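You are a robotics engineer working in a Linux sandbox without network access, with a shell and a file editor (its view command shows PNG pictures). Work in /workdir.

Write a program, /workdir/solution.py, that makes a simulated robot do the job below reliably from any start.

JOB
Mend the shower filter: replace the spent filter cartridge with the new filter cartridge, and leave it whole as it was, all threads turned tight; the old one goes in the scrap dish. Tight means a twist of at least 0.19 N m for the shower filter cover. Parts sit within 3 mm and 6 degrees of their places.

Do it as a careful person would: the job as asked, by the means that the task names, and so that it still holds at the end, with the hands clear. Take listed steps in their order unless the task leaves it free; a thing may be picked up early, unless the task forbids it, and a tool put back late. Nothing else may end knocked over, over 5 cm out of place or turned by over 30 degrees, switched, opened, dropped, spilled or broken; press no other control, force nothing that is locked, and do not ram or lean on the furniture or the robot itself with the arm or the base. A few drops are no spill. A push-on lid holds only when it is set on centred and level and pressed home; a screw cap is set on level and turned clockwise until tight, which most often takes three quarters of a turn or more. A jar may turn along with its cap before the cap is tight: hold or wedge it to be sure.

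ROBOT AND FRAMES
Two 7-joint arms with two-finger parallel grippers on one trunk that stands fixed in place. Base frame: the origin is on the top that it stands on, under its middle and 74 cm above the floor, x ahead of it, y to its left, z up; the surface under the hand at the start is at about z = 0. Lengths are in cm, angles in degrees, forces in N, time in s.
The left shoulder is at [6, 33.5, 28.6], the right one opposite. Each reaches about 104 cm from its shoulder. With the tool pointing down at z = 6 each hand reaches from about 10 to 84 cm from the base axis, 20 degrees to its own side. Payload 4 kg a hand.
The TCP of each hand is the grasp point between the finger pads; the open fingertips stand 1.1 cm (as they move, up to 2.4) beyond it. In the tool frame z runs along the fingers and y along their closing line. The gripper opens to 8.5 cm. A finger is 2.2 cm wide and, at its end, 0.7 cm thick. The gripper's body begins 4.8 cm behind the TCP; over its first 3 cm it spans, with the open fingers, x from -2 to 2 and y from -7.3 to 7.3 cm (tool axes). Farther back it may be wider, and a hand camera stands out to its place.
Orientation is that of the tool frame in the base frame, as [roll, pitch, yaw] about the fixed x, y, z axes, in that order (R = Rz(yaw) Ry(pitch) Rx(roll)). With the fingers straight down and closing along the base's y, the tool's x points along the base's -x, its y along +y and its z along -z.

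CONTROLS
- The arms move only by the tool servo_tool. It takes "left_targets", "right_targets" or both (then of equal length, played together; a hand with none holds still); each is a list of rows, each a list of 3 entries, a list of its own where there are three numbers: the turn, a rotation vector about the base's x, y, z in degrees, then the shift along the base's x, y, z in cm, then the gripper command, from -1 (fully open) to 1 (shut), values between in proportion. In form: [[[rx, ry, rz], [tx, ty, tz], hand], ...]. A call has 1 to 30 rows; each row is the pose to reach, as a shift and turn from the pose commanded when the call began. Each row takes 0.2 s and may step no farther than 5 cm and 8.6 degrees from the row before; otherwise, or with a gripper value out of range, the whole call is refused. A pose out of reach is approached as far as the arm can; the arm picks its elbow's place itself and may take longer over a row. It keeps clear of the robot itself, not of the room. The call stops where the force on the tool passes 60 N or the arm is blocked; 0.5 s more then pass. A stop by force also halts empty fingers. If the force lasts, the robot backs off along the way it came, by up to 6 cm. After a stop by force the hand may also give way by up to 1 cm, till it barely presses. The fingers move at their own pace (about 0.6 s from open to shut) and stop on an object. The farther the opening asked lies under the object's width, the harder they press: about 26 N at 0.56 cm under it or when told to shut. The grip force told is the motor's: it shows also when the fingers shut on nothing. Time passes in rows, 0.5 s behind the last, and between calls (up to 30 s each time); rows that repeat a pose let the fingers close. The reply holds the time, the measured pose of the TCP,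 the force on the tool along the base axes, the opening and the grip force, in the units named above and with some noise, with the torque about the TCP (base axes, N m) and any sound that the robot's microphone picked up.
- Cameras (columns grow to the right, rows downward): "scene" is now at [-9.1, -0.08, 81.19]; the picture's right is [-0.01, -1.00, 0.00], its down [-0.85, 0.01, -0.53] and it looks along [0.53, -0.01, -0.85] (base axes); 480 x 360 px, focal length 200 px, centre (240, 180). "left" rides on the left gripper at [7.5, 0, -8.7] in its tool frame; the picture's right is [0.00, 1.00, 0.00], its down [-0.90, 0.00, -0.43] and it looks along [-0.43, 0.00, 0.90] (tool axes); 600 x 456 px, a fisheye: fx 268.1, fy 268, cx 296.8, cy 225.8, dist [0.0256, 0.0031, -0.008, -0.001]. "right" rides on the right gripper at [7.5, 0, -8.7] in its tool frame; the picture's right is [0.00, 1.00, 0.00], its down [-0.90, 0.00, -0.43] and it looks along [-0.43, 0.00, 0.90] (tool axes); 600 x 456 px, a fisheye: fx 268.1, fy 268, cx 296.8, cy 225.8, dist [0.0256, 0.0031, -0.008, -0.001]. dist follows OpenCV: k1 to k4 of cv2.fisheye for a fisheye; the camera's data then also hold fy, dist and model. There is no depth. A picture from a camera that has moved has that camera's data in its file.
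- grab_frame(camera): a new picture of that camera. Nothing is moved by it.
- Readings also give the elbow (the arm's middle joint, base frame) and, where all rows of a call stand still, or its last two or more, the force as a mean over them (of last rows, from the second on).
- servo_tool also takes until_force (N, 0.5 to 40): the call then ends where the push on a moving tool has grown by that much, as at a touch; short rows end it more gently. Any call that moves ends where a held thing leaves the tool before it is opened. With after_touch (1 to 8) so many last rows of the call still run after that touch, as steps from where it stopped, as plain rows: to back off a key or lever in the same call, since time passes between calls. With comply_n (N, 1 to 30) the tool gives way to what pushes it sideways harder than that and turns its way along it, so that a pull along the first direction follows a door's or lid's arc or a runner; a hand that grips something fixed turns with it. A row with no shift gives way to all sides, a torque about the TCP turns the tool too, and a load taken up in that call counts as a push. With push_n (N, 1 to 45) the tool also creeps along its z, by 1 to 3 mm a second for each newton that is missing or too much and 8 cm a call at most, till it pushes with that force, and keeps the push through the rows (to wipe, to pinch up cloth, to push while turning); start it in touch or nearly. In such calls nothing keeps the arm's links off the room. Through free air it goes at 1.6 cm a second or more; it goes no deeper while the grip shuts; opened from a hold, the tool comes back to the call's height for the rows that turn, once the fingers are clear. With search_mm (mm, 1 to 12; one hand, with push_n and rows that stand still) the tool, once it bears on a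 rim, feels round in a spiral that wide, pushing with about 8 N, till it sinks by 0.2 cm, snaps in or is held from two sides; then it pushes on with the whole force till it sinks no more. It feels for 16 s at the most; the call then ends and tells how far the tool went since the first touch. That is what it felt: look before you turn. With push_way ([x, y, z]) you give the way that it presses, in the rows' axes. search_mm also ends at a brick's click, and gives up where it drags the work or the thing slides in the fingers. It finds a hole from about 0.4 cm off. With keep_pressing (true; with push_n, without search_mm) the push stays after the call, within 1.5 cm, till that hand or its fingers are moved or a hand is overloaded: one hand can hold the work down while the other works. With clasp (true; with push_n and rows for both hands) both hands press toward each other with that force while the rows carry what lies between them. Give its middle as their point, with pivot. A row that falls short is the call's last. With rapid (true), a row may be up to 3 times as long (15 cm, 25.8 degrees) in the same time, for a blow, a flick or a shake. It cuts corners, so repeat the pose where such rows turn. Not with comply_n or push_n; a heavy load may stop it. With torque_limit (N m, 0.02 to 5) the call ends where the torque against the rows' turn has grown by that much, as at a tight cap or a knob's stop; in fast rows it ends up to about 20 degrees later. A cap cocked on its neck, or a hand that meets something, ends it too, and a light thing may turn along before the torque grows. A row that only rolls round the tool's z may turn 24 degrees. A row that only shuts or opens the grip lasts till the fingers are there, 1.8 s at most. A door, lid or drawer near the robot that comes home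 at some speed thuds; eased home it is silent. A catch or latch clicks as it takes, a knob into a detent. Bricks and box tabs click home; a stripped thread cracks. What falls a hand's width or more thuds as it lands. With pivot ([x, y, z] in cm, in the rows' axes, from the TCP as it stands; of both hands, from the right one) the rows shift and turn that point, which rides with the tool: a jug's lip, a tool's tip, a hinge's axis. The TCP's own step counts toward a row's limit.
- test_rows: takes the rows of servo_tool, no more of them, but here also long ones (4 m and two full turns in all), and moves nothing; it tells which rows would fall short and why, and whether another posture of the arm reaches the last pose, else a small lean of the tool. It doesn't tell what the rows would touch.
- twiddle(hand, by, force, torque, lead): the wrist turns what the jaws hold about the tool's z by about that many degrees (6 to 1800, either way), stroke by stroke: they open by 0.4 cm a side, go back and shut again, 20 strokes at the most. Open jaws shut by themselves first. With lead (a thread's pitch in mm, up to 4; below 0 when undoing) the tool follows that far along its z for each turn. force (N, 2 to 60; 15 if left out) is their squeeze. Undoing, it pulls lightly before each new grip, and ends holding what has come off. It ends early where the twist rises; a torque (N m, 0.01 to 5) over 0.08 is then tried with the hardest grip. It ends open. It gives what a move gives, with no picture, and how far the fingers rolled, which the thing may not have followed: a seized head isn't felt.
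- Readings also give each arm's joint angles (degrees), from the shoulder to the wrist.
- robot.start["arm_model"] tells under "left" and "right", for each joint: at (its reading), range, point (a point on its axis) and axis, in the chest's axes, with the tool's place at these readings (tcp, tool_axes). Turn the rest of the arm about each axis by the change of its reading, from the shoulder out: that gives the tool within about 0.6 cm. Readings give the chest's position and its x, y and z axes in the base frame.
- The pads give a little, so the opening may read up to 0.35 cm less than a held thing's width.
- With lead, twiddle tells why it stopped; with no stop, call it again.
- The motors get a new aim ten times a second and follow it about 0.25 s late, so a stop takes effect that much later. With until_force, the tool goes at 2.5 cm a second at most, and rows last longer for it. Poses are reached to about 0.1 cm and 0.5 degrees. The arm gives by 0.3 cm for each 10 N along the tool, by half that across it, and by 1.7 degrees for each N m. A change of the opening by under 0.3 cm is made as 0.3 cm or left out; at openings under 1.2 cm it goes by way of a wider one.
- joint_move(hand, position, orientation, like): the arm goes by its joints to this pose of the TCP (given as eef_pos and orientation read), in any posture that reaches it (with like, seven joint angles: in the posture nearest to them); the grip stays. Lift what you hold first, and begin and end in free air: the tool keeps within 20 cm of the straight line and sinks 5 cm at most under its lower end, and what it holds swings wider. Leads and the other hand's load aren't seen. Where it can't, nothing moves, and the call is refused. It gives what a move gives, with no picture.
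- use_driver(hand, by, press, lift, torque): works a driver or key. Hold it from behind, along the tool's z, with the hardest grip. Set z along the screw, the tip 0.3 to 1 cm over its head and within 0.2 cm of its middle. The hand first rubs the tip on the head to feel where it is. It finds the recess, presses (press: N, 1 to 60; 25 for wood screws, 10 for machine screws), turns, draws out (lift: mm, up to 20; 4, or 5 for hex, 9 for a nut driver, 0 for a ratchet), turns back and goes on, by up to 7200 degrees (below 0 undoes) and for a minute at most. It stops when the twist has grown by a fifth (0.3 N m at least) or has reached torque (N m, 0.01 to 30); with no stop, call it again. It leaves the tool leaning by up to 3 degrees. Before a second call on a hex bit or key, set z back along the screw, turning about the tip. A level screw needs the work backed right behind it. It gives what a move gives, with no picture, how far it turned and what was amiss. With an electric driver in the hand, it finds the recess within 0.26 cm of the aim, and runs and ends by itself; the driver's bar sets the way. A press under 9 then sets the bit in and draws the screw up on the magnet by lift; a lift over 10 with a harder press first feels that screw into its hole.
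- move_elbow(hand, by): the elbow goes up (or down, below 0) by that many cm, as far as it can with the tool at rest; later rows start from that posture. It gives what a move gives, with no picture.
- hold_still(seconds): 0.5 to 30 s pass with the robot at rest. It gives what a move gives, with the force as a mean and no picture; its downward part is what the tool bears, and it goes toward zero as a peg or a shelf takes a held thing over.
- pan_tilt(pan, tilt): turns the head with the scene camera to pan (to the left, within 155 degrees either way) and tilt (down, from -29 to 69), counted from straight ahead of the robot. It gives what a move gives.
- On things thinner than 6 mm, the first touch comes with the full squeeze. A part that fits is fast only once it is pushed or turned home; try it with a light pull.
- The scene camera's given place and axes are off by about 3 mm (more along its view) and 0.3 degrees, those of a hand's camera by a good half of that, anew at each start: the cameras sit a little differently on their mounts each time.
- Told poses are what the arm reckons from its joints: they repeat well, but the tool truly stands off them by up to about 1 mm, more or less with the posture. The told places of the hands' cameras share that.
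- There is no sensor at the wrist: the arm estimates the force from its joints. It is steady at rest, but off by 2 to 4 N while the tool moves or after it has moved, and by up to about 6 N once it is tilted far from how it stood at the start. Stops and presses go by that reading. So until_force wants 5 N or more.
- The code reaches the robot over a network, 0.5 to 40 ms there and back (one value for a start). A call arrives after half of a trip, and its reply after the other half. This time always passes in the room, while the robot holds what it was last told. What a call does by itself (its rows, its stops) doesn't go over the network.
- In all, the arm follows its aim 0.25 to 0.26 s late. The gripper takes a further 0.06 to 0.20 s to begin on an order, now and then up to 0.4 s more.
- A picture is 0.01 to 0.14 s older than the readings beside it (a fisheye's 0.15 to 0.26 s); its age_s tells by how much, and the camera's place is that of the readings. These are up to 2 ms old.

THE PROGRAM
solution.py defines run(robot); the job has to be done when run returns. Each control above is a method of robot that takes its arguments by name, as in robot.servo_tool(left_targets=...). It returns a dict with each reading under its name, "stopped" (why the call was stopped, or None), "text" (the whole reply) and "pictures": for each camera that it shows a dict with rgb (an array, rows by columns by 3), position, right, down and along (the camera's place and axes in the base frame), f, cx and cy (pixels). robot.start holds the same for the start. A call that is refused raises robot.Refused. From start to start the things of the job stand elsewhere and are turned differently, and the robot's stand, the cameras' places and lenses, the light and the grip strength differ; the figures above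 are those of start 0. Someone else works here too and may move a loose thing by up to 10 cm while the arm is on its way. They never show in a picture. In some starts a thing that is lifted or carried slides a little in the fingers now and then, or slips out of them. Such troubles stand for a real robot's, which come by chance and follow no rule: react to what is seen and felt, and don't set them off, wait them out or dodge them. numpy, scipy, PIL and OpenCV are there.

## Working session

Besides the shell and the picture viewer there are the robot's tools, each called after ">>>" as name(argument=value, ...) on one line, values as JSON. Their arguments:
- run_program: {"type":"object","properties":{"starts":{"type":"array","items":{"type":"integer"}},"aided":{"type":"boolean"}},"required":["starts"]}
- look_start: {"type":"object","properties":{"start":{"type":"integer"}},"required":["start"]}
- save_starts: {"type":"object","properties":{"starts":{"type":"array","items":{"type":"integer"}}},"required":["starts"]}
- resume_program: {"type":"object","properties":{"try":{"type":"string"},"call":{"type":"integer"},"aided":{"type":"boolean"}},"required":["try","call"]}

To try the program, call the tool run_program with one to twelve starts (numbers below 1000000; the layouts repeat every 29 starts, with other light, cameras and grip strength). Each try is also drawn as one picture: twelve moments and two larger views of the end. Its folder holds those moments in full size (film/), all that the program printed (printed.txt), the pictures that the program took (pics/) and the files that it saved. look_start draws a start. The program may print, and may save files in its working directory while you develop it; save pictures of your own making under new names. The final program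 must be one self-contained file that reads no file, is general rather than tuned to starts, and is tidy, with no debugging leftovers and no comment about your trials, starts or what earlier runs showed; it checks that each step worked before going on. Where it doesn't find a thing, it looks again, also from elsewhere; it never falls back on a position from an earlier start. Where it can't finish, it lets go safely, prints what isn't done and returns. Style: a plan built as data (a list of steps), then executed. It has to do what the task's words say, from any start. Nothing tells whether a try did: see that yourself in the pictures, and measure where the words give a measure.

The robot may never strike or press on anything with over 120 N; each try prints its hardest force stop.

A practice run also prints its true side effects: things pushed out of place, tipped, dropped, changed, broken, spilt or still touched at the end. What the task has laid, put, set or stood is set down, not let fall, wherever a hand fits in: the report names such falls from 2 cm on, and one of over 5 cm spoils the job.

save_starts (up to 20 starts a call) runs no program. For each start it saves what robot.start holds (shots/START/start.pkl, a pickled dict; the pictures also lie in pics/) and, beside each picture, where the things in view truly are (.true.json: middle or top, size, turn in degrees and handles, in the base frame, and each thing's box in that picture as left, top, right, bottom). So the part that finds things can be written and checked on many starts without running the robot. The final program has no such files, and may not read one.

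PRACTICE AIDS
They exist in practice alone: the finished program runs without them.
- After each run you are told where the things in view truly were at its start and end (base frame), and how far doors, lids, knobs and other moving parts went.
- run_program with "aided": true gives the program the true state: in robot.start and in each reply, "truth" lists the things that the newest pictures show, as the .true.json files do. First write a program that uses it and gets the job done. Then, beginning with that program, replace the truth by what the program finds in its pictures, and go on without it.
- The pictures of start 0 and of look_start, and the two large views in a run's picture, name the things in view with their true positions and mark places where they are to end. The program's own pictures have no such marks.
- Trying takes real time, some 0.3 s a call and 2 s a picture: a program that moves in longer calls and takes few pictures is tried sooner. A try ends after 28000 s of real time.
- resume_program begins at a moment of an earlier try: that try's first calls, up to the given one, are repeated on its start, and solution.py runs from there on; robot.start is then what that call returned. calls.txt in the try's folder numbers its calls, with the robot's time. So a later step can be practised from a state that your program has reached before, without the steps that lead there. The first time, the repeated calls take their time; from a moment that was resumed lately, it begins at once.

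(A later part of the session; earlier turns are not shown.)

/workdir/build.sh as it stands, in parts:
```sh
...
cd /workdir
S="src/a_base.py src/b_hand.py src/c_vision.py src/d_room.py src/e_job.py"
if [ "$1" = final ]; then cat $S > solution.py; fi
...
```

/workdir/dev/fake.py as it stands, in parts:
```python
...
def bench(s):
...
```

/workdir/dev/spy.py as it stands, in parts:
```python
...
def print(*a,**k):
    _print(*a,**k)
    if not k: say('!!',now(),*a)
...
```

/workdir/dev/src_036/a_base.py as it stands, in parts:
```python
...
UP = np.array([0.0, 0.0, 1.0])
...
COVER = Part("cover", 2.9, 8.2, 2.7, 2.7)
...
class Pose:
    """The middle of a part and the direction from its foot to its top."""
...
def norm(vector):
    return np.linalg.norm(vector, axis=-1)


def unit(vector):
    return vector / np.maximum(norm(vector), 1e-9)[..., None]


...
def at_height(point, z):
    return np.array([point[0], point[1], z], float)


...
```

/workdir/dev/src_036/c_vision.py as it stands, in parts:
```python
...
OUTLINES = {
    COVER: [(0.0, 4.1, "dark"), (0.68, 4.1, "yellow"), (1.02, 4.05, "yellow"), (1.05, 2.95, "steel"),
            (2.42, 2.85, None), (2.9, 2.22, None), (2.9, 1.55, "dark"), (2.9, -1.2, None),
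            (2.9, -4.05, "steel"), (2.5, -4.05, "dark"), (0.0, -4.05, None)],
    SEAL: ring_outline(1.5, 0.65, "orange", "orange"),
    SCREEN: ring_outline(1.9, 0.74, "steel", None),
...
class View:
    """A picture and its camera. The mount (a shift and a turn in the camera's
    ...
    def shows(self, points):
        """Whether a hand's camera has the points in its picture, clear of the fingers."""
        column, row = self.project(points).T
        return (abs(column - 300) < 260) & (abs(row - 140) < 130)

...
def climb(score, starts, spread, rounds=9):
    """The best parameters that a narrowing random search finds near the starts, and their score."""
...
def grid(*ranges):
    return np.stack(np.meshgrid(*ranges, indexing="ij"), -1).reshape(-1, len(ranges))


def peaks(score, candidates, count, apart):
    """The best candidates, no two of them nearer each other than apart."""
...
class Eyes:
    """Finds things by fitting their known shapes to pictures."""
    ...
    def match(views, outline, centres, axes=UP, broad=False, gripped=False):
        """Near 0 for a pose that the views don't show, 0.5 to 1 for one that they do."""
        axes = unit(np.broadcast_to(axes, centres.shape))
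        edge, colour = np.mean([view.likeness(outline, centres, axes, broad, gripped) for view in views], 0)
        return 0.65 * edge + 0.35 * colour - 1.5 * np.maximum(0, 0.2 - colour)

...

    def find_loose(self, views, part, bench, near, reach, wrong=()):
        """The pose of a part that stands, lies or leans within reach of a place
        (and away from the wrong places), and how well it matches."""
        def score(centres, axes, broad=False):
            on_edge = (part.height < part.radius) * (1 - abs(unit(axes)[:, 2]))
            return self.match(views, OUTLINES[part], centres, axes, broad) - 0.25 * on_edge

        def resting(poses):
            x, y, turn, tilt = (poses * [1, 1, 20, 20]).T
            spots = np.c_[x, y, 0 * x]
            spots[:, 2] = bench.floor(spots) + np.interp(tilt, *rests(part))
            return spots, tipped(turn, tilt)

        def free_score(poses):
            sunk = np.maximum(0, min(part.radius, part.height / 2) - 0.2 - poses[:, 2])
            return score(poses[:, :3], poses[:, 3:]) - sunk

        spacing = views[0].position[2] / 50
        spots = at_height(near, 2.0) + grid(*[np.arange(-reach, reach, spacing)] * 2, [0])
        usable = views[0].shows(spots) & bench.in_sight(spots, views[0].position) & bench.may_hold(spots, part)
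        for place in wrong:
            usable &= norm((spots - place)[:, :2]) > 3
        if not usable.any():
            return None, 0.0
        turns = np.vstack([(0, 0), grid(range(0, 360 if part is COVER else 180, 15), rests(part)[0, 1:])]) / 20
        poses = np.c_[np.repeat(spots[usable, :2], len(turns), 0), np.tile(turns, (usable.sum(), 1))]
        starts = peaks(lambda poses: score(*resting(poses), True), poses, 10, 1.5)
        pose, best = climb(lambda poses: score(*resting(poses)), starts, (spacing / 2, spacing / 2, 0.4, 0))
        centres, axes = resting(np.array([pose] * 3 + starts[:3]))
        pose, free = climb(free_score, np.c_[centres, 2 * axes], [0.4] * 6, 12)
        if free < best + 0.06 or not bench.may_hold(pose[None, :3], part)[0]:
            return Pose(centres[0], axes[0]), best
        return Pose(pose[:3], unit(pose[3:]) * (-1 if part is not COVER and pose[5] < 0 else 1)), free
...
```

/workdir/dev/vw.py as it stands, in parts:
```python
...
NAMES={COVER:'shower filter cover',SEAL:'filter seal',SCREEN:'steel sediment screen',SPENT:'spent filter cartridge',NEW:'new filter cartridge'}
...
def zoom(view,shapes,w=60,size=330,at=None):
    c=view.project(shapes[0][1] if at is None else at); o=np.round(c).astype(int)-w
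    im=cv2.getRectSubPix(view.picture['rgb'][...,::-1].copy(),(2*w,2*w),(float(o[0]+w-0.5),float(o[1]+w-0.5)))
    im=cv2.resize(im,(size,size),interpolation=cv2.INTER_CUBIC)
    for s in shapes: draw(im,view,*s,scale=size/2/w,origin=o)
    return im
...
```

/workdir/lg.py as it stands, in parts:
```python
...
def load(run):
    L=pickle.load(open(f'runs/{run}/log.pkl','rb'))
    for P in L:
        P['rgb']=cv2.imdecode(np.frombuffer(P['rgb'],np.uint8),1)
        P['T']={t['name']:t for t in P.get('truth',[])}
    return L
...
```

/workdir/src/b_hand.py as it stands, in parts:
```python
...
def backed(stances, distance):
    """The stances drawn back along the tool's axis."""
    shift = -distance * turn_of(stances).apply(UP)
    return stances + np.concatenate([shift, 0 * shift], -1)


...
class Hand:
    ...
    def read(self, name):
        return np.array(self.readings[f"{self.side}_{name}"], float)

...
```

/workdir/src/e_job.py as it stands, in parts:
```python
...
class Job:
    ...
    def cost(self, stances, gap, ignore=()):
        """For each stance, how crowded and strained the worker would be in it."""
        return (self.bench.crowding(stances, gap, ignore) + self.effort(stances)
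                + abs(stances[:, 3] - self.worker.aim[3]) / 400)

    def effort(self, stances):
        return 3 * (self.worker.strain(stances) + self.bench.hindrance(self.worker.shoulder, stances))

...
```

```bash
cd /workdir; grep -l "leant" runs/037*/trace.txt; grep -v find_dish runs/037_start12/trace.txt | cut -c1-220 | sed -n '/== fit the new/,$p' | head -64; echo ......; grep -v find_dish runs/037_start5/trace.txt | cut -c1-220 | sed -n '/== screw the cover on/,$p' | head -24
```

```text
== fit the new cartridge 300.2
   302.5 #31 find_loose<refresh new cartridge n1 [42.95  0.48  2.9 ] tilt 0 dir 0 s 0.80 err [ 0.05 -0.12  0.  ] tilt 0
   302.5 #31 find_loose<refresh seal n1 [43.49 -9.71  1.35] tilt 0 dir 0 s 0.74 err [-0.01 -0.11 -0.05] tilt 0
   302.5 #31 find_loose<refresh sediment screen n1 [34.94 -1.35  1.35] tilt 0 dir 0 s 0.76 err [ 0.04 -0.15 -0.05] tilt 0
   302.5 #31 find_loose<sight new cartridge n1 [42.94  0.48  2.9 ] tilt 0 dir 0 s 0.80 err [ 0.04 -0.12  0.  ] tilt 0
   302.5 #31 plan_grasp<grasp new cartridge [ 42.94   0.48   4.42 -15.    -0.     0.  ] cost 3.4
   302.5 #31 plan_grasp<grasp new cartridge [ 42.94   0.48   4.42 -15.    -0.     0.  ] cost 3.4
   304.8 #32 find_loose<sight new cartridge n2 [42.94  0.48  2.9 ] tilt 0 dir 0 s 0.83 err [ 0.04 -0.12  0.  ] tilt 0
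   311.6 #32 close_on<grasp new cartridge gap 4.15 force 33 at [ 42.94   0.48   4.42 -15.    -0.     0.  ]
   311.6 #33 find_held<seen_offset new cartridge x [0.   0.   1.51] pitch -0 s 0.85 was [0.   0.   1.51] true (array([-0.04,  0.03,  1.51]), 0)
   313.1 #34 find_held<seen_offset new cartridge x [0.02 0.   1.51] pitch -0 s 0.82 was [0.   0.   1.51] true (array([-0.03,  0.04,  1.47]), 0)
!! DROP new cartridge travel [ 49.34  -9.72   9.1  -15.     7.06  26.35]
   318.7 #34 go<grip right ok True p [49.38 -9.66  9.14] F [-1.1  1.7 -0.4] J [  4.  59. -34.  68.  10.  81. -47.]  ['heard: thud']
!! 318.7 fit the new cartridge: the new cartridge slipped out of the fingers
   319.8 #34 go<move right ok True p [49.38 -9.71 17.03] F [-0.7  1.1 -0.8] J [  3.  53. -36.  63.   9.  90. -48.]  ['heard: thud, thud']
   321.8 #35 find_post<recover new cartridge [ 56.64 -14.09] 0.23 err [ 0.74 -0.49 -4.8 ] tilt 0
   321.8 #35 find_post<recover None [ 55.92 -13.78] 0.80 err [ 0.02 -0.18 -4.8 ] tilt 0
   324.7 #36 find_loose<search new cartridge n1 [20.67 11.72  2.98] tilt 77 dir -137 s 0.56 err [-93.83  72.82  74.88] tilt 90
   328.6 #37 find_loose<search new cartridge n2 [22.76  9.84  3.  ] tilt 90 dir 46 s 0.45 err [-90.54  70.84  74.9 ] tilt 90
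   328.6 #37 find_loose<search new cartridge n1 [22.49 10.45  4.67] tilt 78 dir -136 s 0.56 err [-90.81  71.45  76.57] tilt 90
   330.8 #38 find_loose<search new cartridge n2 [22.43 10.22  3.  ] tilt 90 dir 45 s 0.45 err [-90.87  71.22  74.9 ] tilt 90
   334.6 #39 find_loose<search new cartridge n1 [ 54.38 -11.45   3.  ] tilt 90 dir 134 s 0.55 err [-58.92  49.55  74.9 ] tilt 90
   336.9 #40 find_loose<search new cartridge n2 [ 54.86 -13.72   3.  ] tilt 90 dir 119 s 0.49 err [-58.44  47.28  74.9 ] tilt 90
   336.9 #40 find_loose<search new cartridge n1 [ 54.58 -15.63   3.  ] tilt 90 dir 47 s 0.49 err [-58.72  45.37  74.9 ] tilt 90
   339.1 #41 find_loose<search new cartridge n2 [ 55.69 -14.56   3.  ] tilt 90 dir 31 s 0.54 err [-57.61  46.44  74.9 ] tilt 90
   342.8 #42 find_loose<search new cartridge n1 [ 47.92 -36.14   2.1 ] tilt 90 dir 177 s 0.56 err [-65.38  24.86  74.  ] tilt 90
   347.9 #43 find_loose<search new cartridge n2 [ 47.96 -35.12   2.1 ] tilt 90 dir -179 s 0.37 err [-65.34  25.88  74.  ] tilt 90
   347.9 #43 find_loose<search new cartridge n1 [ 48.06 -37.28   2.23] tilt 76 dir -6 s 0.71 err [-65.24  23.72  74.13] tilt 90
   350.2 #44 find_loose<search new cartridge n2 [ 47.98 -35.03   2.1 ] tilt 90 dir -0 s 0.37 err [-65.32  25.97  74.  ] tilt 90
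   355.0 #45 find_loose<search new cartridge n1 [ 31.93 -17.72   2.1 ] tilt 90 dir 78 s 0.48 err [-81.37  43.28  74.  ] tilt 90
   359.9 #46 find_loose<search new cartridge n2 [ 30.59 -17.62   2.1 ] tilt 90 dir 82 s 0.41 err [-82.71  43.38  74.  ] tilt 90
   359.9 #46 find_loose<search new cartridge n1 [ 68.   -22.63   3.  ] tilt 90 dir 46 s 0.42 err [-45.3   38.37  74.9 ] tilt 90
   365.2 #47 find_loose<search new cartridge n1 [27.86  7.31  3.  ] tilt 90 dir 103 s 0.49 err [-85.44  68.31  74.9 ] tilt 90
   368.5 #48 find_loose<search new cartridge n2 [27.87  7.31  3.  ] tilt 90 dir 103 s 0.35 err [-85.43  68.31  74.9 ] tilt 90
   368.5 #48 find_loose<search new cartridge n1 [29.24  7.62  3.4 ] tilt 90 dir 100 s 0.45 err [-84.06  68.62  75.3 ] tilt 90
   372.4 #49 find_loose<search new cartridge n1 [ 52.3  -44.13   2.1 ] tilt 90 dir 38 s 0.57 err [-61.    16.87  74.  ] tilt 90
   378.9 #50 find_loose<search new cartridge n2 [ 52.42 -44.16   2.1 ] tilt 90 dir 40 s 0.31 err [-60.88  16.84  74.  ] tilt 90
   378.9 #50 find_loose<search new cartridge n1 [ 52.52 -47.78   2.1 ] tilt 90 dir 28 s 0.54 err [-60.78  13.22  74.  ] tilt 90
   380.9 #51 find_loose<search new cartridge n2 [ 48.87 -49.03   2.1 ] tilt 90 dir 28 s 0.33 err [-64.43  11.97  74.  ] tilt 90
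   387.6 #52 find_loose<search new cartridge n1 [ 56.82 -13.67   3.  ] tilt 90 dir 104 s 0.60 err [-56.48  47.33  74.9 ] tilt 90
   390.6 #53 find_loose<search new cartridge n2 [ 56.88 -13.57   3.  ] tilt 90 dir 102 s 0.53 err [-56.42  47.43  74.9 ] tilt 90
   390.6 #53 find_loose<search new cartridge n1 [ 75.09 -36.49   2.73] tilt 80 dir -16 s 0.64 err [-38.21  24.51  74.63] tilt 90
   394.1 #54 find_loose<search new cartridge n2 [ 75.   -36.35   2.1 ] tilt 90 dir -12 s 0.28 err [-38.3   24.65  74.  ] tilt 90
   400.1 #55 find_loose<search new cartridge n1 [ 65.16 -26.05   2.14] tilt 58 dir 15 s 0.50 err [-48.14  34.95  74.04] tilt 90
   405.1 #56 find_loose<search new cartridge n2 [ 63.64 -26.69   3.  ] tilt 90 dir 144 s 0.28 err [-49.66  34.31  74.9 ] tilt 90
   405.1 #56 find_loose<search new cartridge n1 [ 56.   -16.55   3.  ] tilt 90 dir 158 s 0.40 err [-57.3   44.45  74.9 ] tilt 90
   410.0 #57 find_loose<search new cartridge n1 [20.01 12.4   2.64] tilt 76 dir -134 s 0.51 err [-93.29  73.4   74.54] tilt 90
   412.4 #58 find_loose<search new cartridge n2 [22.69  9.97  3.  ] tilt 90 dir 44 s 0.42 err [-90.61  70.97  74.9 ] tilt 90
   412.4 #58 find_loose<search new cartridge n1 [ 48.42 -15.28   3.93] tilt 75 dir -134 s 0.47 err [-64.88  45.72  75.83] tilt 90
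   416.6 #59 find_loose<search new cartridge n2 [ 49.62 -16.73   3.  ] tilt 90 dir 41 s 0.34 err [-63.68  44.27  74.9 ] tilt 90
   420.7 #60 find_loose<search new cartridge n1 [27.54 12.6   3.44] tilt 82 dir -21 s 0.43 err [-85.76  73.6   75.34] tilt 90
   425.4 #61 find_loose<refresh cover n1 [ 61.58 -27.84   5.  ] tilt 0 dir 0 s 0.63 err [ 0.08 -0.04  0.  ] tilt 0
   425.4 #61 find_loose<refresh seal n1 [43.52 -9.66  1.35] tilt 0 dir 0 s 0.71 err [ 0.02 -0.06 -0.05] tilt 0
   425.4 #61 find_loose<refresh sediment screen n1 [35.08 -1.4   1.35] tilt 0 dir 0 s 0.77 err [ 0.18 -0.2  -0.05] tilt 0
   425.4 #61 find_loose<refresh new cartridge n1 [ 57.57 -13.79   3.  ] tilt 90 dir 97 s 0.46 err [-55.73  47.21  74.9 ] tilt 90
   425.4 #61 find_loose<sight new cartridge n1 [ 54.93 -14.12   3.  ] tilt 90 dir 112 s 0.51 err [-58.37  46.88  74.9 ] tilt 90
   425.4 #61 plan_grasp<grasp new cartridge [ 55.14 -14.64   3.97 -67.88  27.79  11.29] cost 15.7
   425.4 #61 plan_grasp<grasp new cartridge [ 55.14 -14.64   3.97 -67.88  27.79  11.29] cost 15.7
   432.6 #62 find_loose<sight new cartridge n2 [ 54.59 -15.53   3.  ] tilt 90 dir 53 s 0.27 err [-58.71  45.47  74.9 ] tilt 90
!! 432.6 fit the new cartridge: the new cartridge is not as it was seen before
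   434.9 #63 find_loose<refresh seal n1 [43.53 -9.69  1.35] tilt 0 dir 0 s 0.89 err [ 0.03 -0.09 -0.05] tilt 0
   434.9 #63 find_loose<refresh new cartridge n1 [ 54.04 -15.05   3.  ] tilt 90 dir 39 s 0.49 err [-59.26  45.95  74.9 ] tilt 90
   434.9 #63 find_loose<sight new cartridge n1 [ 54.03 -15.05   3.  ] tilt 90 dir 40 s 0.49 err [-59.27  45.95  74.9 ] tilt 90
   434.9 #63 plan_grasp<grasp new cartridge [ 53.73 -15.3    4.05  39.5   12.72 -15.43] cost 9.3
......
== screw the cover on tight 470.1
   471.8 #49 find_loose<refresh cover n1 [ 39.48 -31.52   5.  ] tilt 0 dir 0 s 0.77 err [-0.02  0.08  0.  ] tilt 0
   471.8 #49 find_loose<sight cover n1 [ 39.48 -31.52   5.  ] tilt 0 dir 0 s 0.77 err [-0.02  0.08  0.  ] tilt 0
   474.9 #50 find_loose<sight cover n2 [ 39.48 -31.52   5.  ] tilt 0 dir 0 s 0.72 err [-0.02  0.08  0.  ] tilt 0
   485.1 #50 close_on<grasp cover gap 5.71 force 26 at [ 39.53 -31.52   5.55 -44.9    0.     0.  ]
   485.1 #51 find_held<seen_offset cover x [-0.06 -0.    0.57] pitch 0 s 0.57 was [-0.    0.    0.57] true (array([-0.  , -0.01,  0.47]), 0)
   486.6 #52 find_held<seen_offset cover x [-0.07 -0.    0.57] pitch 0 s 0.56 was [-0.    0.    0.57] true (array([ 0.06, -0.06,  0.43]), 0)
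   489.6 #53 find_held<seen_offset cover x [-0.05 -0.    0.57] pitch 0 s 0.60 was [-0.    0.    0.57] true (array([ 0.09, -0.01,  0.47]), 0)
   489.6 #53 find_post<see_post seal [ 40.12 -19.15] 0.90 err [ 0.12  0.05 -4.8 ] tilt 0
!! DROP cover put_on [ 38.94 -17.97  15.14 -44.9    0.     0.  ]
!! 493.7 screw the cover on tight: the cover slipped out of the fingers
   495.8 #54 find_post<recover cover [ 39.93 -19.73] 0.23 err [-0.07 -0.53 -4.8 ] tilt 0
   495.8 #54 find_post<recover seal [ 40.71 -19.07] -0.01 err [ 0.71  0.13 -4.8 ] tilt 0
   498.1 #55 find_loose<search cover n1 [17.85 23.93  2.9 ] tilt 90 dir 113 s 0.42 err [-20.05  41.03  -6.3 ] tilt 44
   507.0 #56 find_loose<search cover n2 [17.57 24.71  2.9 ] tilt 90 dir 137 s 0.23 err [-20.33  41.81  -6.3 ] tilt 44
   507.0 #56 find_loose<search cover n1 [41.1  20.46  3.9 ] tilt 149 dir -89 s 0.46 err [ 3.2  37.56 -5.3 ] tilt 44
   514.7 #57 find_loose<search cover n2 [41.05 20.85  3.37] tilt 149 dir -73 s 0.37 err [ 3.15 37.95 -5.83] tilt 44
   518.6 #58 find_loose<search cover n1 [ 38.24 -17.12   4.6 ] tilt 137 dir -27 s 0.35 err [ 0.34 -0.02 -4.6 ] tilt 44
   525.0 #59 find_loose<search cover n1 [ 39.11 -16.64   4.6 ] tilt 137 dir -44 s 0.32 err [ 1.21  0.46 -4.6 ] tilt 44
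   531.8 #60 find_loose<search cover n1 [ 38.18 -20.74   3.64] tilt 122 dir -42 s 0.46 err [ 0.28 -3.64 -5.56] tilt 44
   538.1 #61 find_loose<search cover n2 [ 38.   -19.68   4.6 ] tilt 137 dir -40 s 0.27 err [ 0.1  -2.58 -4.6 ] tilt 44
   538.1 #61 find_loose<search cover n1 [37.63 19.34  5.29] tilt 153 dir -149 s 0.40 err [-0.27 36.44 -3.91] tilt 44
   545.8 #62 find_loose<search cover n2 [39.16 20.69  4.2 ] tilt 90 dir 4 s 0.29 err [ 1.26 37.79 -5.  ] tilt 44
   550.6 #63 find_loose<search cover n1 [ 36.26 -12.6    3.8 ] tilt 90 dir -120 s 0.40 err [-1.64  4.5  -5.4 ] tilt 44
```

```bash
cd /workdir; grep -v find_dish runs/037_start6/trace.txt | cut -c1-220 | sed -n '/== fit the new/,/== put the screen/p' | head -70
```

```text
== fit the new cartridge 266.0
   268.4 #24 find_loose<refresh new cartridge n1 [20.91  0.79  2.9 ] tilt 0 dir 0 s 0.82 err [-0.09 -0.01  0.  ] tilt 0
   268.4 #24 find_loose<refresh cover n1 [ 26.02 -10.46   5.  ] tilt 0 dir 0 s 0.43 err [-0.08  0.04  0.  ] tilt 0
   268.4 #24 find_loose<refresh seal n1 [25.99  9.22  1.35] tilt 0 dir 0 s 0.90 err [-0.11  0.02 -0.05] tilt 0
   268.4 #24 find_loose<refresh sediment screen n1 [18.78  7.55  1.35] tilt 0 dir 0 s 0.83 err [-0.02 -0.05 -0.05] tilt 0
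   268.4 #24 find_loose<refresh spent cartridge n1 [ 19.85 -23.13   3.3 ] tilt 0 dir 0 s 0.84 err [-0.25  0.17  0.  ] tilt 0
   268.4 #24 find_loose<sight new cartridge n1 [20.91  0.79  2.9 ] tilt 0 dir 0 s 0.82 err [-0.09 -0.01  0.  ] tilt 0
   272.3 #25 find_loose<sight new cartridge n2 [20.94  0.79  2.9 ] tilt 0 dir 0 s 0.82 err [-0.06 -0.01  0.  ] tilt 0
   279.9 #25 close_on<grasp new cartridge gap 4.03 force 29 at [ 21.     0.79   4.42 150.43   0.     0.  ]
   279.9 #26 find_held<seen_offset new cartridge x [0.08 0.   1.52] pitch -0 s 0.79 was [0.03 0.   1.52] true (array([-0.01,  0.05,  1.52]), 0)
   281.4 #27 find_held<seen_offset new cartridge x [0.15 0.   1.52] pitch -0 s 0.79 was [0.03 0.   1.52] true (array([-0.  ,  0.07,  1.5 ]), 0)
   284.3 #28 find_held<seen_offset new cartridge x [0.1  0.   1.52] pitch -0 s 0.79 was [0.03 0.   1.52] true (array([-0.03,  0.05,  1.48]), 0)
   284.3 #28 find_post<see_post None [19.94 19.04] 0.80 err [-0.06  0.04 -4.8 ] tilt 0
!! DROP new cartridge put_on [ 20.7   18.59  13.85 150.43   0.     0.  ]
!! 288.3 fit the new cartridge: the new cartridge slipped out of the fingers
   290.3 #29 find_post<recover new cartridge [18.87 19.5 ] 0.12 err [-1.13  0.5  -4.8 ] tilt 0
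   290.3 #29 find_post<recover None [19.9  19.03] 0.63 err [-0.1   0.03 -4.8 ] tilt 0
   292.2 #30 find_loose<search new cartridge n1 [30.9  13.88  2.1 ] tilt 90 dir 90 s 0.69 err [-0.2   0.08  0.  ] tilt 90
   294.8 #31 find_loose<search new cartridge n2 [30.94 13.88  2.1 ] tilt 90 dir 90 s 0.70 err [-0.16  0.08  0.  ] tilt 90
   296.6 #32 find_loose<refresh seal n1 [25.93  9.28  1.35] tilt 0 dir 0 s 0.90 err [-0.17  0.08 -0.05] tilt 0
   296.6 #32 find_loose<refresh new cartridge n1 [30.94 13.86  2.1 ] tilt 90 dir 90 s 0.73 err [-0.16  0.06  0.  ] tilt 90
   296.6 #32 find_loose<sight new cartridge n1 [30.94 13.86  2.1 ] tilt 90 dir 90 s 0.73 err [-0.16  0.06  0.  ] tilt 90
   296.6 #32 plan_grasp<grasp new cartridge [ 30.94  14.42   3.07  90.02 -30.    -0.01] cost 3.6
   296.6 #32 plan_grasp<grasp new cartridge [ 30.94  14.42   3.07  90.02 -30.    -0.01] cost 3.6
   301.6 #33 find_loose<sight new cartridge n2 [30.96 13.85  2.1 ] tilt 90 dir 89 s 0.77 err [-0.14  0.05  0.  ] tilt 90
   310.1 #33 close_on<grasp new cartridge gap 4.00 force 30 at [ 31.02  14.43   3.09  89.46 -30.     0.28]
   310.1 #34 find_held<see_held new cartridge free [0.13 0.   1.53] pitch 59 s 0.81 was [ 0.02 -0.    1.45] true (array([ 0.07, -0.01,  1.43]), 90)
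   311.6 #35 find_held<see_held new cartridge free [0.11 0.   1.5 ] pitch 59 s 0.80 was [0.13 0.   1.53] true (array([0.04, 0.01, 1.45]), 90)
   311.6 #35 free_spot<pick_up [25.98 30.08] 90
   318.2 #35 feel_down<set_down True over 0.09
   MOVED shower filter base [19.8, 19.0, 4.8] [19.8, 17.8, 5.6] 19
   320.4 #36 find_loose<sight new cartridge n1 [25.87 29.98  2.9 ] tilt 0 dir 0 s 0.84 err [-0.13 -0.02  0.  ] tilt 0
   MOVED shower filter base [19.8, 17.8, 5.6] [19.8, 18.6, 5.2] 9
   323.8 #37 find_loose<refresh new cartridge n1 [25.97 30.09  2.9 ] tilt 0 dir 0 s 0.83 err [-0.03  0.09  0.  ] tilt 0
   323.8 #37 find_loose<sight new cartridge n1 [25.97 30.09  2.9 ] tilt 0 dir 0 s 0.83 err [-0.03  0.09  0.  ] tilt 0
   325.9 #38 find_loose<sight new cartridge n2 [25.96 30.1   2.9 ] tilt 0 dir 0 s 0.82 err [-0.04  0.1   0.  ] tilt 0
   332.7 #38 close_on<grasp new cartridge gap 4.00 force 30 at [25.96 30.1   4.42 90.43 -0.    0.  ]
   332.7 #39 find_held<seen_offset new cartridge x [0.04 0.   1.55] pitch 0 s 0.76 was [-0.02 -0.    1.55] true (array([-0.11, -0.1 ,  1.55]), 0)
   334.2 #40 find_held<seen_offset new cartridge x [0.02 0.   1.55] pitch 0 s 0.82 was [-0.02 -0.    1.55] true (array([-0.07, -0.08,  1.55]), 0)
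   337.1 #41 find_held<seen_offset new cartridge x [0.03 0.   1.55] pitch 0 s 0.81 was [-0.02 -0.    1.55] true (array([-0.12, -0.06,  1.52]), 0)
   337.1 #41 find_post<see_post None [19.75 18.95] 0.77 err [-0.05  0.35 -5.2 ] tilt 9
   338.8 #42 find_held<seen_offset new cartridge x [-0.01 -0.    1.55] pitch 0 s 0.76 was [-0.02 -0.    1.55] true (array([-0.07, -0.05,  1.51]), 0)
   342.8 #42 feel_down<put_on True over 6.40
   343.9 #43 find_held<seen_offset new cartridge x [-0.04 -0.    1.55] pitch 0 s 0.76 was [-0.02 -0.    1.55] true (array([-0.15, -0.05,  1.49]), 0)
   347.9 #43 feel_down<put_on True over 6.40
   349.0 #44 find_held<seen_offset new cartridge x [0.02 0.   1.55] pitch 0 s 0.75 was [-0.02 -0.    1.55] true (array([-0.11, -0.02,  1.52]), 0)
   353.1 #44 feel_down<put_on True over 6.36
   354.1 #45 find_held<seen_offset new cartridge x [0.02 0.   1.55] pitch 0 s 0.77 was [-0.02 -0.    1.55] true (array([-0.16, -0.09,  1.55]), 0)
   358.2 #45 feel_down<put_on True over 6.39
   359.3 #46 find_held<seen_offset new cartridge x [-0.03 -0.    1.55] pitch 0 s 0.79 was [-0.02 -0.    1.55] true (array([-0.12, -0.08,  1.56]), 0)
   363.3 #46 feel_down<put_on True over 6.38
   364.4 #47 find_held<seen_offset new cartridge x [0.04 0.   1.55] pitch 0 s 0.77 was [-0.02 -0.    1.55] true (array([-0.09, -0.04,  1.54]), 0)
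   370.1 #47 feel_down<put_on True over 6.36
   381.7 #47 push_down<put_on over 2.79
   389.9 #47 feel_down<press_home True over 5.57
   393.8 #47 push_down<press_home over 5.98
   401.8 #47 go<push_down right ok False p [19.85 18.93 14.57] F [-0.1  1.   1.3] J [76. 39.  2. 81. -1. 60. 17.] stopped in row 1 (right hand): the held thing left the tool; the commanded pose is now the measured one []
   401.8 #47 push_down<press_home over 5.33
!! 403.6 fit the new cartridge: the new cartridge is not on its seat
   MOVED shower filter base [19.8, 18.7, 5.2] [19.8, 19.0, 4.8] 0
   405.6 #48 find_post<recover new cartridge [20.4  19.74] 0.60 err [ 0.6   0.74 -4.8 ] tilt 0
   405.6 #48 find_post<recover None [20.42 19.21] 0.21 err [ 0.62  0.21 -4.8 ] tilt 0
   410.9 #48 feel_down<press_home True over 5.51
   414.6 #48 go<push_down right ok False p [19.74 18.95 14.63] F [2.3 1.1 2.4] J [76. 39.  1. 81. -1. 59. 16.] stopped in row 1 (right hand): the held thing left the tool; the commanded pose is now the measured one []
   414.6 #48 push_down<press_home over 5.92
   424.4 #48 push_down<press_home over 4.97
   425.4 #48 go<press_home right ok False p [19.72 18.93 15.04] F [0.5 0.7 1.2] J [75. 38.  0. 81. -0. 60. 16.] stopped in row 1 (right hand): the held thing left the tool; the commanded pose is now the measured one []
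!! 426.5 fit the new cartridge: the new cartridge is not on its seat
   428.5 #49 find_post<recover new cartridge [19.98 19.57] 0.42 err [ 0.28  0.47 -4.8 ] tilt 0
   428.5 #49 find_post<recover None [19.44 19.92] 0.46 err [-0.26  0.82 -4.8 ] tilt 0
```

View /workdir/runs/037_start5/film.png

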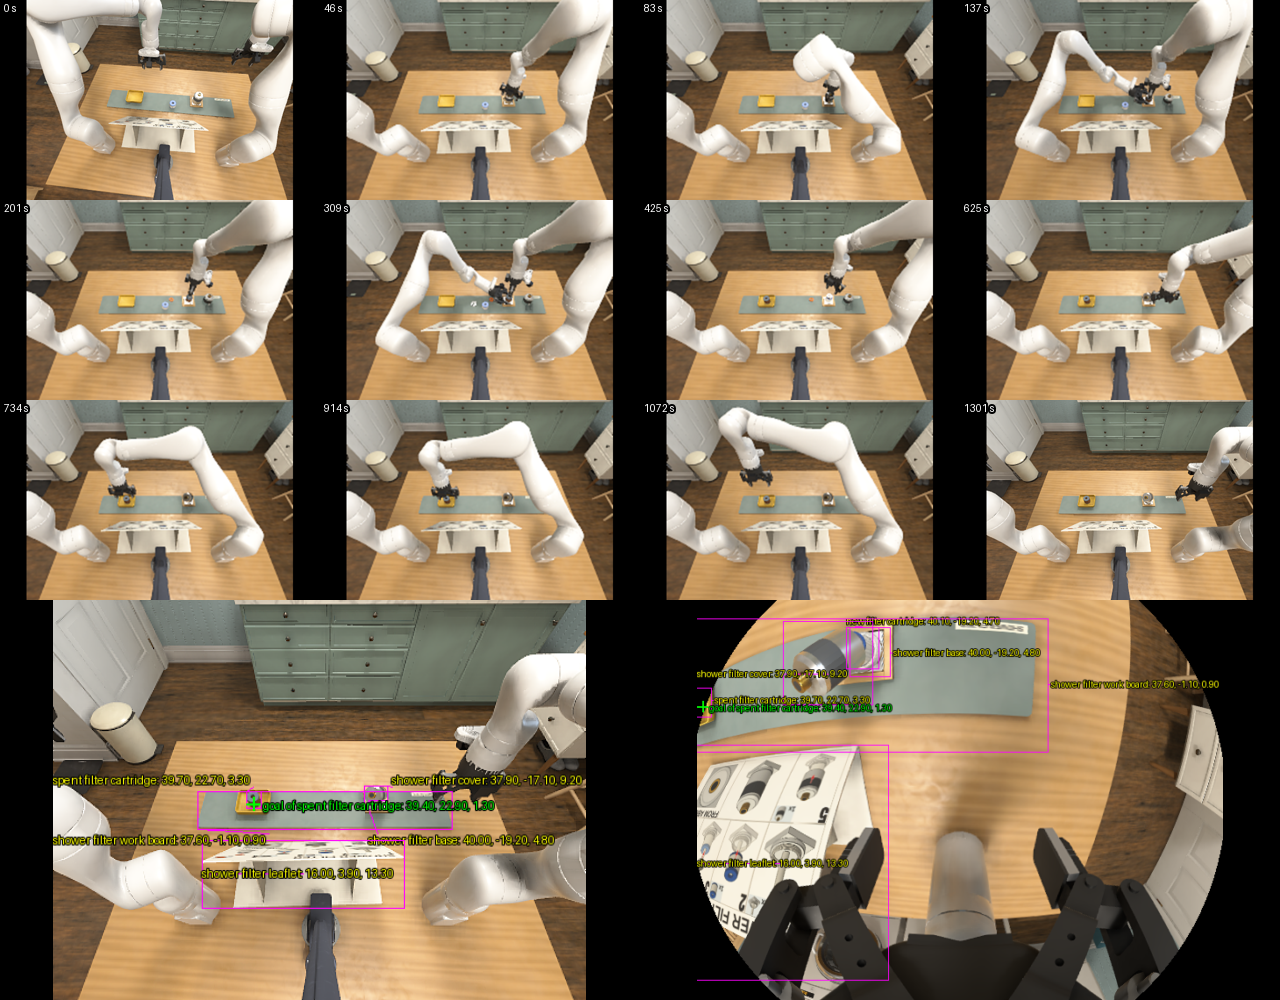

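```bash
cd /workdir; cat lg.py mont.py; cat > dev/h1.py <<'E'
exec(open('/workdir/dev/vw.py').read())
L=load('/workdir/runs/037_start5')
ims=[]
for n in (54,55,58,59,60,61,63):
    P=L[n]; v=View(P,P['mount']); t=P['T'].get(NAMES[COVER]); print(n,P['tcp'],t)
    ims.append(zoom(v,[],w=110,at=np.array([38.5,-17.7,8.])))
cv2.imwrite('/workdir/v/h1.png',np.vstack([np.hstack(ims[:4]),np.hstack(ims[3:])]))
E
python3 dev/h1.py
```

```text
import pickle,cv2,numpy as np
def load(run):
    L=pickle.load(open(f'runs/{run}/log.pkl','rb'))
    for P in L:
        P['rgb']=cv2.imdecode(np.frombuffer(P['rgb'],np.uint8),1)
        P['T']={t['name']:t for t in P.get('truth',[])}
    return L
def bgr(P): return P['rgb'][...,::-1].copy()
import sys,cv2,numpy as np
def mont(files,cols,out,scale=1.0,labels=None):
    ims=[cv2.imread(f) if isinstance(f,str) else f for f in files]
    ims=[cv2.resize(i,None,fx=scale,fy=scale,interpolation=cv2.INTER_AREA if scale<1 else cv2.INTER_CUBIC) for i in ims]
    h=max(i.shape[0] for i in ims);w=max(i.shape[1] for i in ims)
    rows=(len(ims)+cols-1)//cols
    M=np.zeros((rows*h,cols*w,3),np.uint8)
    for k,i in enumerate(ims):
        if i.ndim==2: i=cv2.cvtColor(i,cv2.COLOR_GRAY2BGR)
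        i=i.copy()
        cv2.putText(i,str(labels[k]) if labels else str(k),(4,14),0,0.5,(0,255,255),1)
        M[k//cols*h:k//cols*h+i.shape[0],k%cols*w:k%cols*w+i.shape[1]]=i
    cv2.imwrite(out,M)
if __name__=='__main__':
    mont(sys.argv[4:],int(sys.argv[2]),sys.argv[1],float(sys.argv[3]))Traceback (most recent call last):
  File "/workdir/dev/h1.py", line 2, in <module>
    L=load('/workdir/runs/037_start5')
  File "/workdir/lg.py", line 3, in load
    L=pickle.load(open(f'runs/{run}/log.pkl','rb'))
                  ~~~~^^^^^^^^^^^^^^^^^^^^^^^^^^^^
FileNotFoundError: [Errno 2] No such file or directory: 'runs//workdir/runs/037_start5/log.pkl'
```

View /workdir/v/h1.png

```text
The path /workdir/v/h1.png does not exist. Please provide a valid path.
```

```bash
cd /workdir; sed -i "s#load('/workdir/runs/037_start5')#load('037_start5')#" dev/h1.py; python3 dev/h1.py
```

```text
54 [ 40.1  -19.19  16.98] {'name': 'shower filter cover', 'centre': [37.9, -17.1, 9.2], 'size': [5.8, 5.8, 8.2], 'yaw': 118.0, 'tilt': 44, 'foot_top_z': [3.8, 14.7]}
55 [ 32.93 -18.08  25.98] {'name': 'shower filter cover', 'centre': [37.9, -17.1, 9.2], 'size': [5.8, 5.8, 8.2], 'yaw': 118.0, 'tilt': 44, 'foot_top_z': [3.8, 14.7]}
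58 [ 38.89 -24.    26.  ] {'name': 'shower filter cover', 'centre': [37.9, -17.1, 9.2], 'size': [5.8, 5.8, 8.2], 'yaw': 118.0, 'tilt': 44, 'foot_top_z': [3.8, 14.7]}
59 [ 31.49 -32.98  26.01] {'name': 'shower filter cover', 'centre': [37.9, -17.1, 9.2], 'size': [5.8, 5.8, 8.2], 'yaw': 118.0, 'tilt': 44, 'foot_top_z': [3.8, 14.7]}
60 [31.46 -0.99 26.05] {'name': 'shower filter cover', 'centre': [37.9, -17.1, 9.2], 'size': [5.8, 5.8, 8.2], 'yaw': 118.0, 'tilt': 44, 'foot_top_z': [3.8, 14.7]}
61 [ 32.1  -20.81  15.  ] {'name': 'shower filter cover', 'centre': [37.9, -17.1, 9.2], 'size': [5.8, 5.8, 8.2], 'yaw': 118.0, 'tilt': 44, 'foot_top_z': [3.8, 14.7]}
63 [ 51.59 -32.99  26.02] {'name': 'shower filter cover', 'centre': [37.9, -17.1, 9.2], 'size': [5.8, 5.8, 8.2], 'yaw': 118.0, 'tilt': 44, 'foot_top_z': [3.8, 14.7]}
```

View /workdir/v/h1.png

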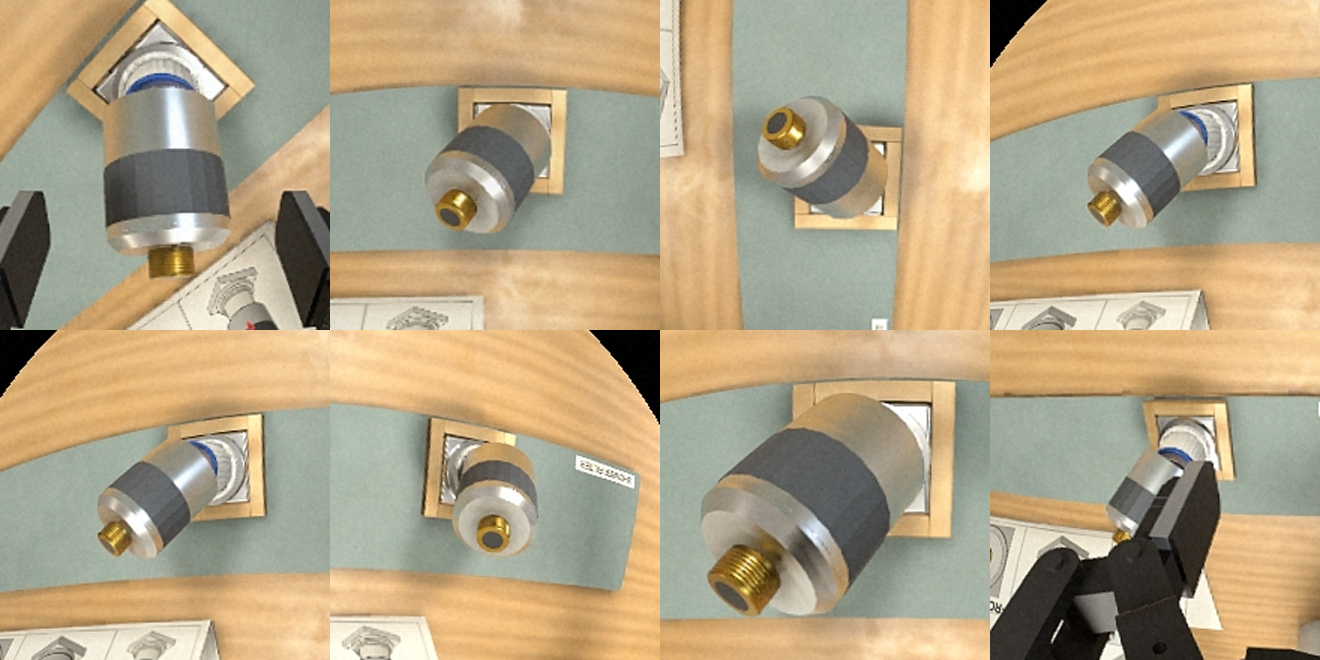

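```bash
cd /workdir; python3 - <<'E'
def sub(f,a,b):
    s=open(f).read(); assert s.count(a)==1,(f,a,s.count(a)); open(f,'w').write(s.replace(a,b))
V='src/c_vision.py'; J='src/e_job.py'
sub(V,'''    def find_loose(self, views, part, bench, near, reach, wrong=()):
        """The pose of a part that stands, lies or leans within reach of a place
        (and away from the wrong places), and how well it matches."""
''','''    def find_loose(self, views, part, bench, near, reach, wrong=()):
        """The pose of a loose part within reach of a place (and away from the
        wrong places), and how well it matches."""
        found = [self.find_resting(views, part, bench, near, reach, wrong)]
        if part is COVER and norm((near - bench.post)[:2]) < reach + 4 and views[0].shows(bench.post + 6 * UP):
            found.append(self.find_hanging(views, part, bench.post))
        return max(found, key=lambda pose_and_score: pose_and_score[1])

    def find_hanging(self, views, part, post):
        """Of a part that hangs askew with its mouth over the post."""
        def placed(poses):
            axes = unit(np.c_[poses[:, 3:], np.full(len(poses), 4.0)])
            return poses[:, :3] + part.height / 2 * axes, axes

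        def score(poses, broad=False):
            return self.match(views, OUTLINES[part], *placed(poses), broad)

        poses = grid(post[:1], post[1:2], np.arange(4, 9.1), *[np.arange(-5, 5.1)] * 2)
        pose, best = climb(score, peaks(lambda poses: score(poses, True), poses, 4, 2), [0.4] * 5, 12)
        (centre,), (axis,) = placed(pose[None])
        return Pose(centre, axis), best

    def find_resting(self, views, part, bench, near, reach, wrong):
        """Of a part that stands, lies or leans on the bench."""
''')
sub(J,'''        """For each stance, how crowded and strained the worker would be in it."""
        return (self.bench.crowding(stances, gap, ignore) + self.effort(stances)
                + abs(stances[:, 3] - self.worker.aim[3]) / 400)
''','''        """For each stance, how crowded and strained the worker would be in it and while backing out of it."""
        crowding = np.max([self.bench.crowding(backed(stances, far), gap, ignore) for far in (0, 3, 6)], 0)
        return crowding + self.effort(stances) + abs(stances[:, 3] - self.worker.aim[3]) / 400
''')
E
cat > dev/h2.py <<'E'
exec(open('/workdir/dev/vw.py').read())
E=Eyes(None)
for run in ('037_start5','037_start6','037_start3','037_start14'):
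    L=load(run); out=[]
    for n,P in enumerate(L):
        if P['side']=='scene' or P['held'] or n<6 or (n%3 and not (run=='037_start5' and 53<n<66)) or n>90: continue
        T={}
        for Q in L[:n+1]: T.update(Q['T'])
        post=at_height(T['shower filter base']['centre'],0); v=View(P,P['mount'])
        if not v.shows(post+6*UP): continue
        t0=time.time(); pose,s=E.find_hanging([v],COVER,post); c=T[NAMES[COVER]]
        on=norm((c['centre']-post)[:2])<4
        if on: print(run,n,'ON %.2f'%s,pose.centre-c['centre'],'%.0f'%pose.tilt,c['tilt'],'%.2fs'%(time.time()-t0))
        else: out.append(round(float(s),2))
    print(run,'false',sorted(out)[::-1])
E
python3 dev/h2.py
```

```text
037_start5 6 ON 0.51 [0.545 0.692 1.417] 11 0 0.07s
037_start5 54 ON 0.57 [ 0.015  0.079 -0.223] 46 44 0.06s
037_start5 55 ON 0.69 [ 0.074  0.09  -0.252] 43 44 0.08s
037_start5 58 ON 0.67 [ 0.103  0.112 -0.361] 43 44 0.07s
037_start5 59 ON 0.48 [ 0.08   0.286 -0.401] 45 44 0.07s
037_start5 60 ON 0.69 [-0.012 -0.071 -0.186] 44 44 0.07s
037_start5 61 ON 0.59 [ 0.054  0.058 -0.143] 44 44 0.07s
037_start5 63 ON 0.38 [ 0.104  0.22  -0.331] 46 44 0.06s
037_start5 64 ON 0.67 [ 0.065 -0.07  -0.126] 44 44 0.07s
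037_start5 65 ON 0.33 [ 4.165  0.636 -0.436] 47 44 0.07s
037_start5 66 ON 0.61 [-0.006 -0.029 -0.159] 45 44 0.09s
037_start5 75 ON 0.50 [ 0.024  0.047 -0.164] 45 44 0.09s
037_start5 84 ON 0.64 [ 0.032  0.025 -0.169] 44 44 0.09s
037_start5 87 ON 0.34 [ 4.319  0.743 -0.454] 44 44 0.08s
037_start5 90 ON 0.47 [ 0.095  0.268 -0.371] 45 44 0.08s
037_start5 false [0.37, 0.37, 0.36, 0.32, 0.32, 0.25]
037_start6 6 ON 0.57 [ 0.051 -0.198  0.375] 2 0 0.09s
037_start6 false [0.44, 0.39, 0.38, 0.37, 0.34, 0.27, 0.27, 0.26, 0.26, 0.25, 0.24]
037_start3 6 ON 0.61 [-0.039  0.086  0.569] 4 0 0.07s
037_start3 9 ON 0.76 [-0.101 -0.011  0.172] 1 0 0.07s
037_start3 false [0.54, 0.51, 0.38, 0.37, 0.35, 0.35, 0.33, 0.32, 0.31, 0.27, 0.2]
037_start14 6 ON 0.59 [0.612 0.04  1.049] 5 0 0.08s
037_start14 75 ON 0.70 [-0.057  0.005 -0.132] 1 0 0.08s
037_start14 false [0.4, 0.38, 0.37, 0.34, 0.33, 0.31, 0.27, 0.25]
```

```bash
cd /workdir; sed -i 's/        else: out.append(round(float(s),2))/        else:\n            out.append(round(float(s),2))\n            if s>0.42: print("   false",n,P["tag"],P["stack"],s,pose.centre-post,pose.tilt,c["centre"]-post)/' dev/h2.py; python3 dev/h2.py | grep false
```

```text
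037_start5 false [0.37, 0.37, 0.36, 0.32, 0.32, 0.25]
   false 30 search [] 0.43750429070027386 [0.258 0.505 6.675] 1.5345272333230462 [  6.1 -29.5   5. ]
037_start6 false [0.44, 0.39, 0.38, 0.37, 0.34, 0.27, 0.27, 0.26, 0.26, 0.25, 0.24]
   false 57 search ['new cartridge', 'sediment screen', 'seal'] 0.5145125622007709 [ 0.012 -0.798 10.228] 3.3471998710228 [-10.9 -15.    3.8]
   false 60 search ['new cartridge', 'sediment screen', 'seal'] 0.544338094761001 [-0.122 -0.176 11.126] 1.4159466575374928 [-10.9 -15.    3.8]
037_start3 false [0.54, 0.51, 0.38, 0.37, 0.35, 0.35, 0.33, 0.32, 0.31, 0.27, 0.2]
037_start14 false [0.4, 0.38, 0.37, 0.34, 0.33, 0.31, 0.27, 0.25]
```

```bash
cd /workdir; python3 - <<'E'
def sub(f,a,b):
    s=open(f).read(); assert s.count(a)==1,(f,a,s.count(a)); open(f,'w').write(s.replace(a,b))
V='src/c_vision.py'
sub(V,'''            return self.match(views, OUTLINES[part], *placed(poses), broad)
''','''            straight, off = np.maximum(0, 1.3 - norm(poses[:, 3:])), np.maximum(0, norm(poses[:, :2] - post[:2]) - 0.8)
            return self.match(views, OUTLINES[part], *placed(poses), broad) - 0.3 * (straight + off)
''')
E
sed -i "s/'037_start14')/'037_start14','037_start23','037_start11','036_start13','036_start26')/" dev/h2.py; python3 dev/h2.py
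```

```text
037_start5 6 ON 0.51 [0.071 0.706 2.18 ] 18 0 0.09s
037_start5 54 ON 0.57 [ 0.015  0.079 -0.223] 46 44 0.06s
037_start5 55 ON 0.69 [ 0.074  0.09  -0.252] 43 44 0.07s
037_start5 58 ON 0.67 [ 0.103  0.112 -0.361] 43 44 0.07s
037_start5 59 ON 0.48 [ 0.08   0.286 -0.401] 45 44 0.07s
037_start5 60 ON 0.69 [-0.012 -0.071 -0.186] 44 44 0.07s
037_start5 61 ON 0.59 [ 0.054  0.058 -0.143] 44 44 0.07s
037_start5 63 ON 0.38 [ 0.104  0.22  -0.331] 46 44 0.08s
037_start5 64 ON 0.67 [ 0.065 -0.07  -0.126] 44 44 0.08s
037_start5 65 ON 0.33 [ 4.165  0.636 -0.436] 47 44 0.07s
037_start5 66 ON 0.61 [-0.006 -0.029 -0.159] 45 44 0.08s
037_start5 75 ON 0.50 [ 0.024  0.047 -0.164] 45 44 0.08s
037_start5 84 ON 0.64 [ 0.032  0.025 -0.169] 44 44 0.07s
037_start5 87 ON 0.34 [ 4.319  0.743 -0.454] 44 44 0.07s
037_start5 90 ON 0.47 [ 0.095  0.268 -0.371] 45 44 0.07s
037_start5 false [0.37, 0.37, 0.36, 0.31, 0.29, 0.25]
037_start6 6 ON 0.46 [ 0.052 -0.557  2.286] 18 0 0.08s
037_start6 false [0.38, 0.36, 0.36, 0.36, 0.33, 0.3, 0.27, 0.26, 0.25, 0.25, 0.24]
037_start3 6 ON 0.49 [0.313 0.354 2.368] 18 0 0.07s
037_start3 9 ON 0.46 [-0.016 -0.308  0.18 ] 7 0 0.07s
037_start3 false [0.39, 0.36, 0.35, 0.33, 0.32, 0.32, 0.31, 0.3, 0.28, 0.27, 0.21]
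037_start14 6 ON 0.50 [0.467 0.017 2.006] 18 0 0.09s
037_start14 75 ON 0.38 [ 0.002 -0.774  2.816] 18 0 0.09s
037_start14 false [0.38, 0.37, 0.34, 0.33, 0.31, 0.27, 0.25, 0.18]
037_start23 6 ON 0.50 [0.6   0.292 2.139] 18 0 0.08s
037_start23 false [0.38, 0.37, 0.33, 0.33, 0.27, 0.26]
037_start11 6 ON 0.51 [-0.311  0.375  2.204] 18 0 0.08s
037_start11 60 ON 0.45 [ 0.377 -0.51   2.33 ] 18 0 0.08s
037_start11 false [0.34, 0.34, 0.33, 0.31, 0.3, 0.3, 0.21]
036_start13 6 ON 0.49 [0.346 0.414 2.403] 18 0 0.07s
036_start13 9 ON 0.36 [0.035 1.26  3.91 ] 18 0 0.08s
036_start13 false [0.36, 0.35, 0.27]
036_start26 6 ON 0.42 [0.634 0.713 2.782] 18 0 0.08s
036_start26 75 ON 0.35 [-0.916 -0.063  3.026] 19 0 0.08s
036_start26 false [0.35, 0.31, 0.29, 0.28, 0.27, 0.26]
```

```bash
cd /workdir; cat dev/t_jam.py dev/res_head.py; awk '$0 ~ /49[0-9]\.[0-9]/' runs/037_start5/calls.txt | cut -c1-150 | head; head -3 runs/037_start5/calls.txt | cut -c1-200; grep -h "calibrate\|find_board" runs/037_start5/trace.txt
```

```text
def run(robot):
    job=Job(robot); job.step='t'
    B=job.bench=Bench(np.array([44,-12.5,0]),0.,np.array([68,-14.3,0]),[h.shoulder for h in job.hands]); B.post=np.array([26.1,-14.98,0]); B.loose[NEW]=upright(NEW,[42.7,-11],0.9)
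    job.threaded=THREAD_ANGLE
    execute(job,PLAN[2]); execute(job,RETREAT); dump()


def revive(robot,start_side,stack,held=None,direction=None):
    job=Job(robot); JOB.append(job); job.last=None; job.step='resume'
    for c in ('scene','left','right'):
        for t in robot.grab_frame(camera=c)['truth']: T[t['name']]=t
    job.worker,job.holder=job.hands if start_side=='left' else job.hands[::-1]
    job.bench=job.eyes.find_bench(job); job.bench.stack=list(stack)
    for p,n in NAMES.items():
        if p not in stack and p is not held and n in T: job.bench.loose[p]=Pose(np.array(T[n]['centre']),UP)
    if held:
        h=job.worker; h.opening=0.0; job.held=held
        job.in_hand=Pose(h.turn.inv().apply(np.array(T[NAMES[held]]['centre'])-h.position)*[1,0,1],-UP)
    return job
def dump(): pickle.dump(LOG,open('log.pkl','wb'))
344 490.8 s servo_tool
345 491.7 s servo_tool
346 492.8 s servo_tool
347 493.7 s servo_tool
348 494.6 s servo_tool
349 495.8 s servo_tool
350 495.8 s grab_frame
351 498.1 s servo_tool
352 498.1 s grab_frame
1 3.7 s servo_tool
2 7.0 s servo_tool
3 8.1 s pan_tilt
     7.0 #0 find_dish<find_board [39.08 22.79] 0.77 
     7.0 #0 find_board<find_bench (array([37.75, -1.24,  0.  ]), np.float64(90.10291791766335), array([39.08, 22.79,  0.  ])) 
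    27.7 #5 calibrate<find_filter [ 39.94 -18.95   0.  ] mount [-0.06  0.12  0.15  0.13 -0.07  0.07] err [ 0.04  0.05 -4.8 ] tilt 0
```

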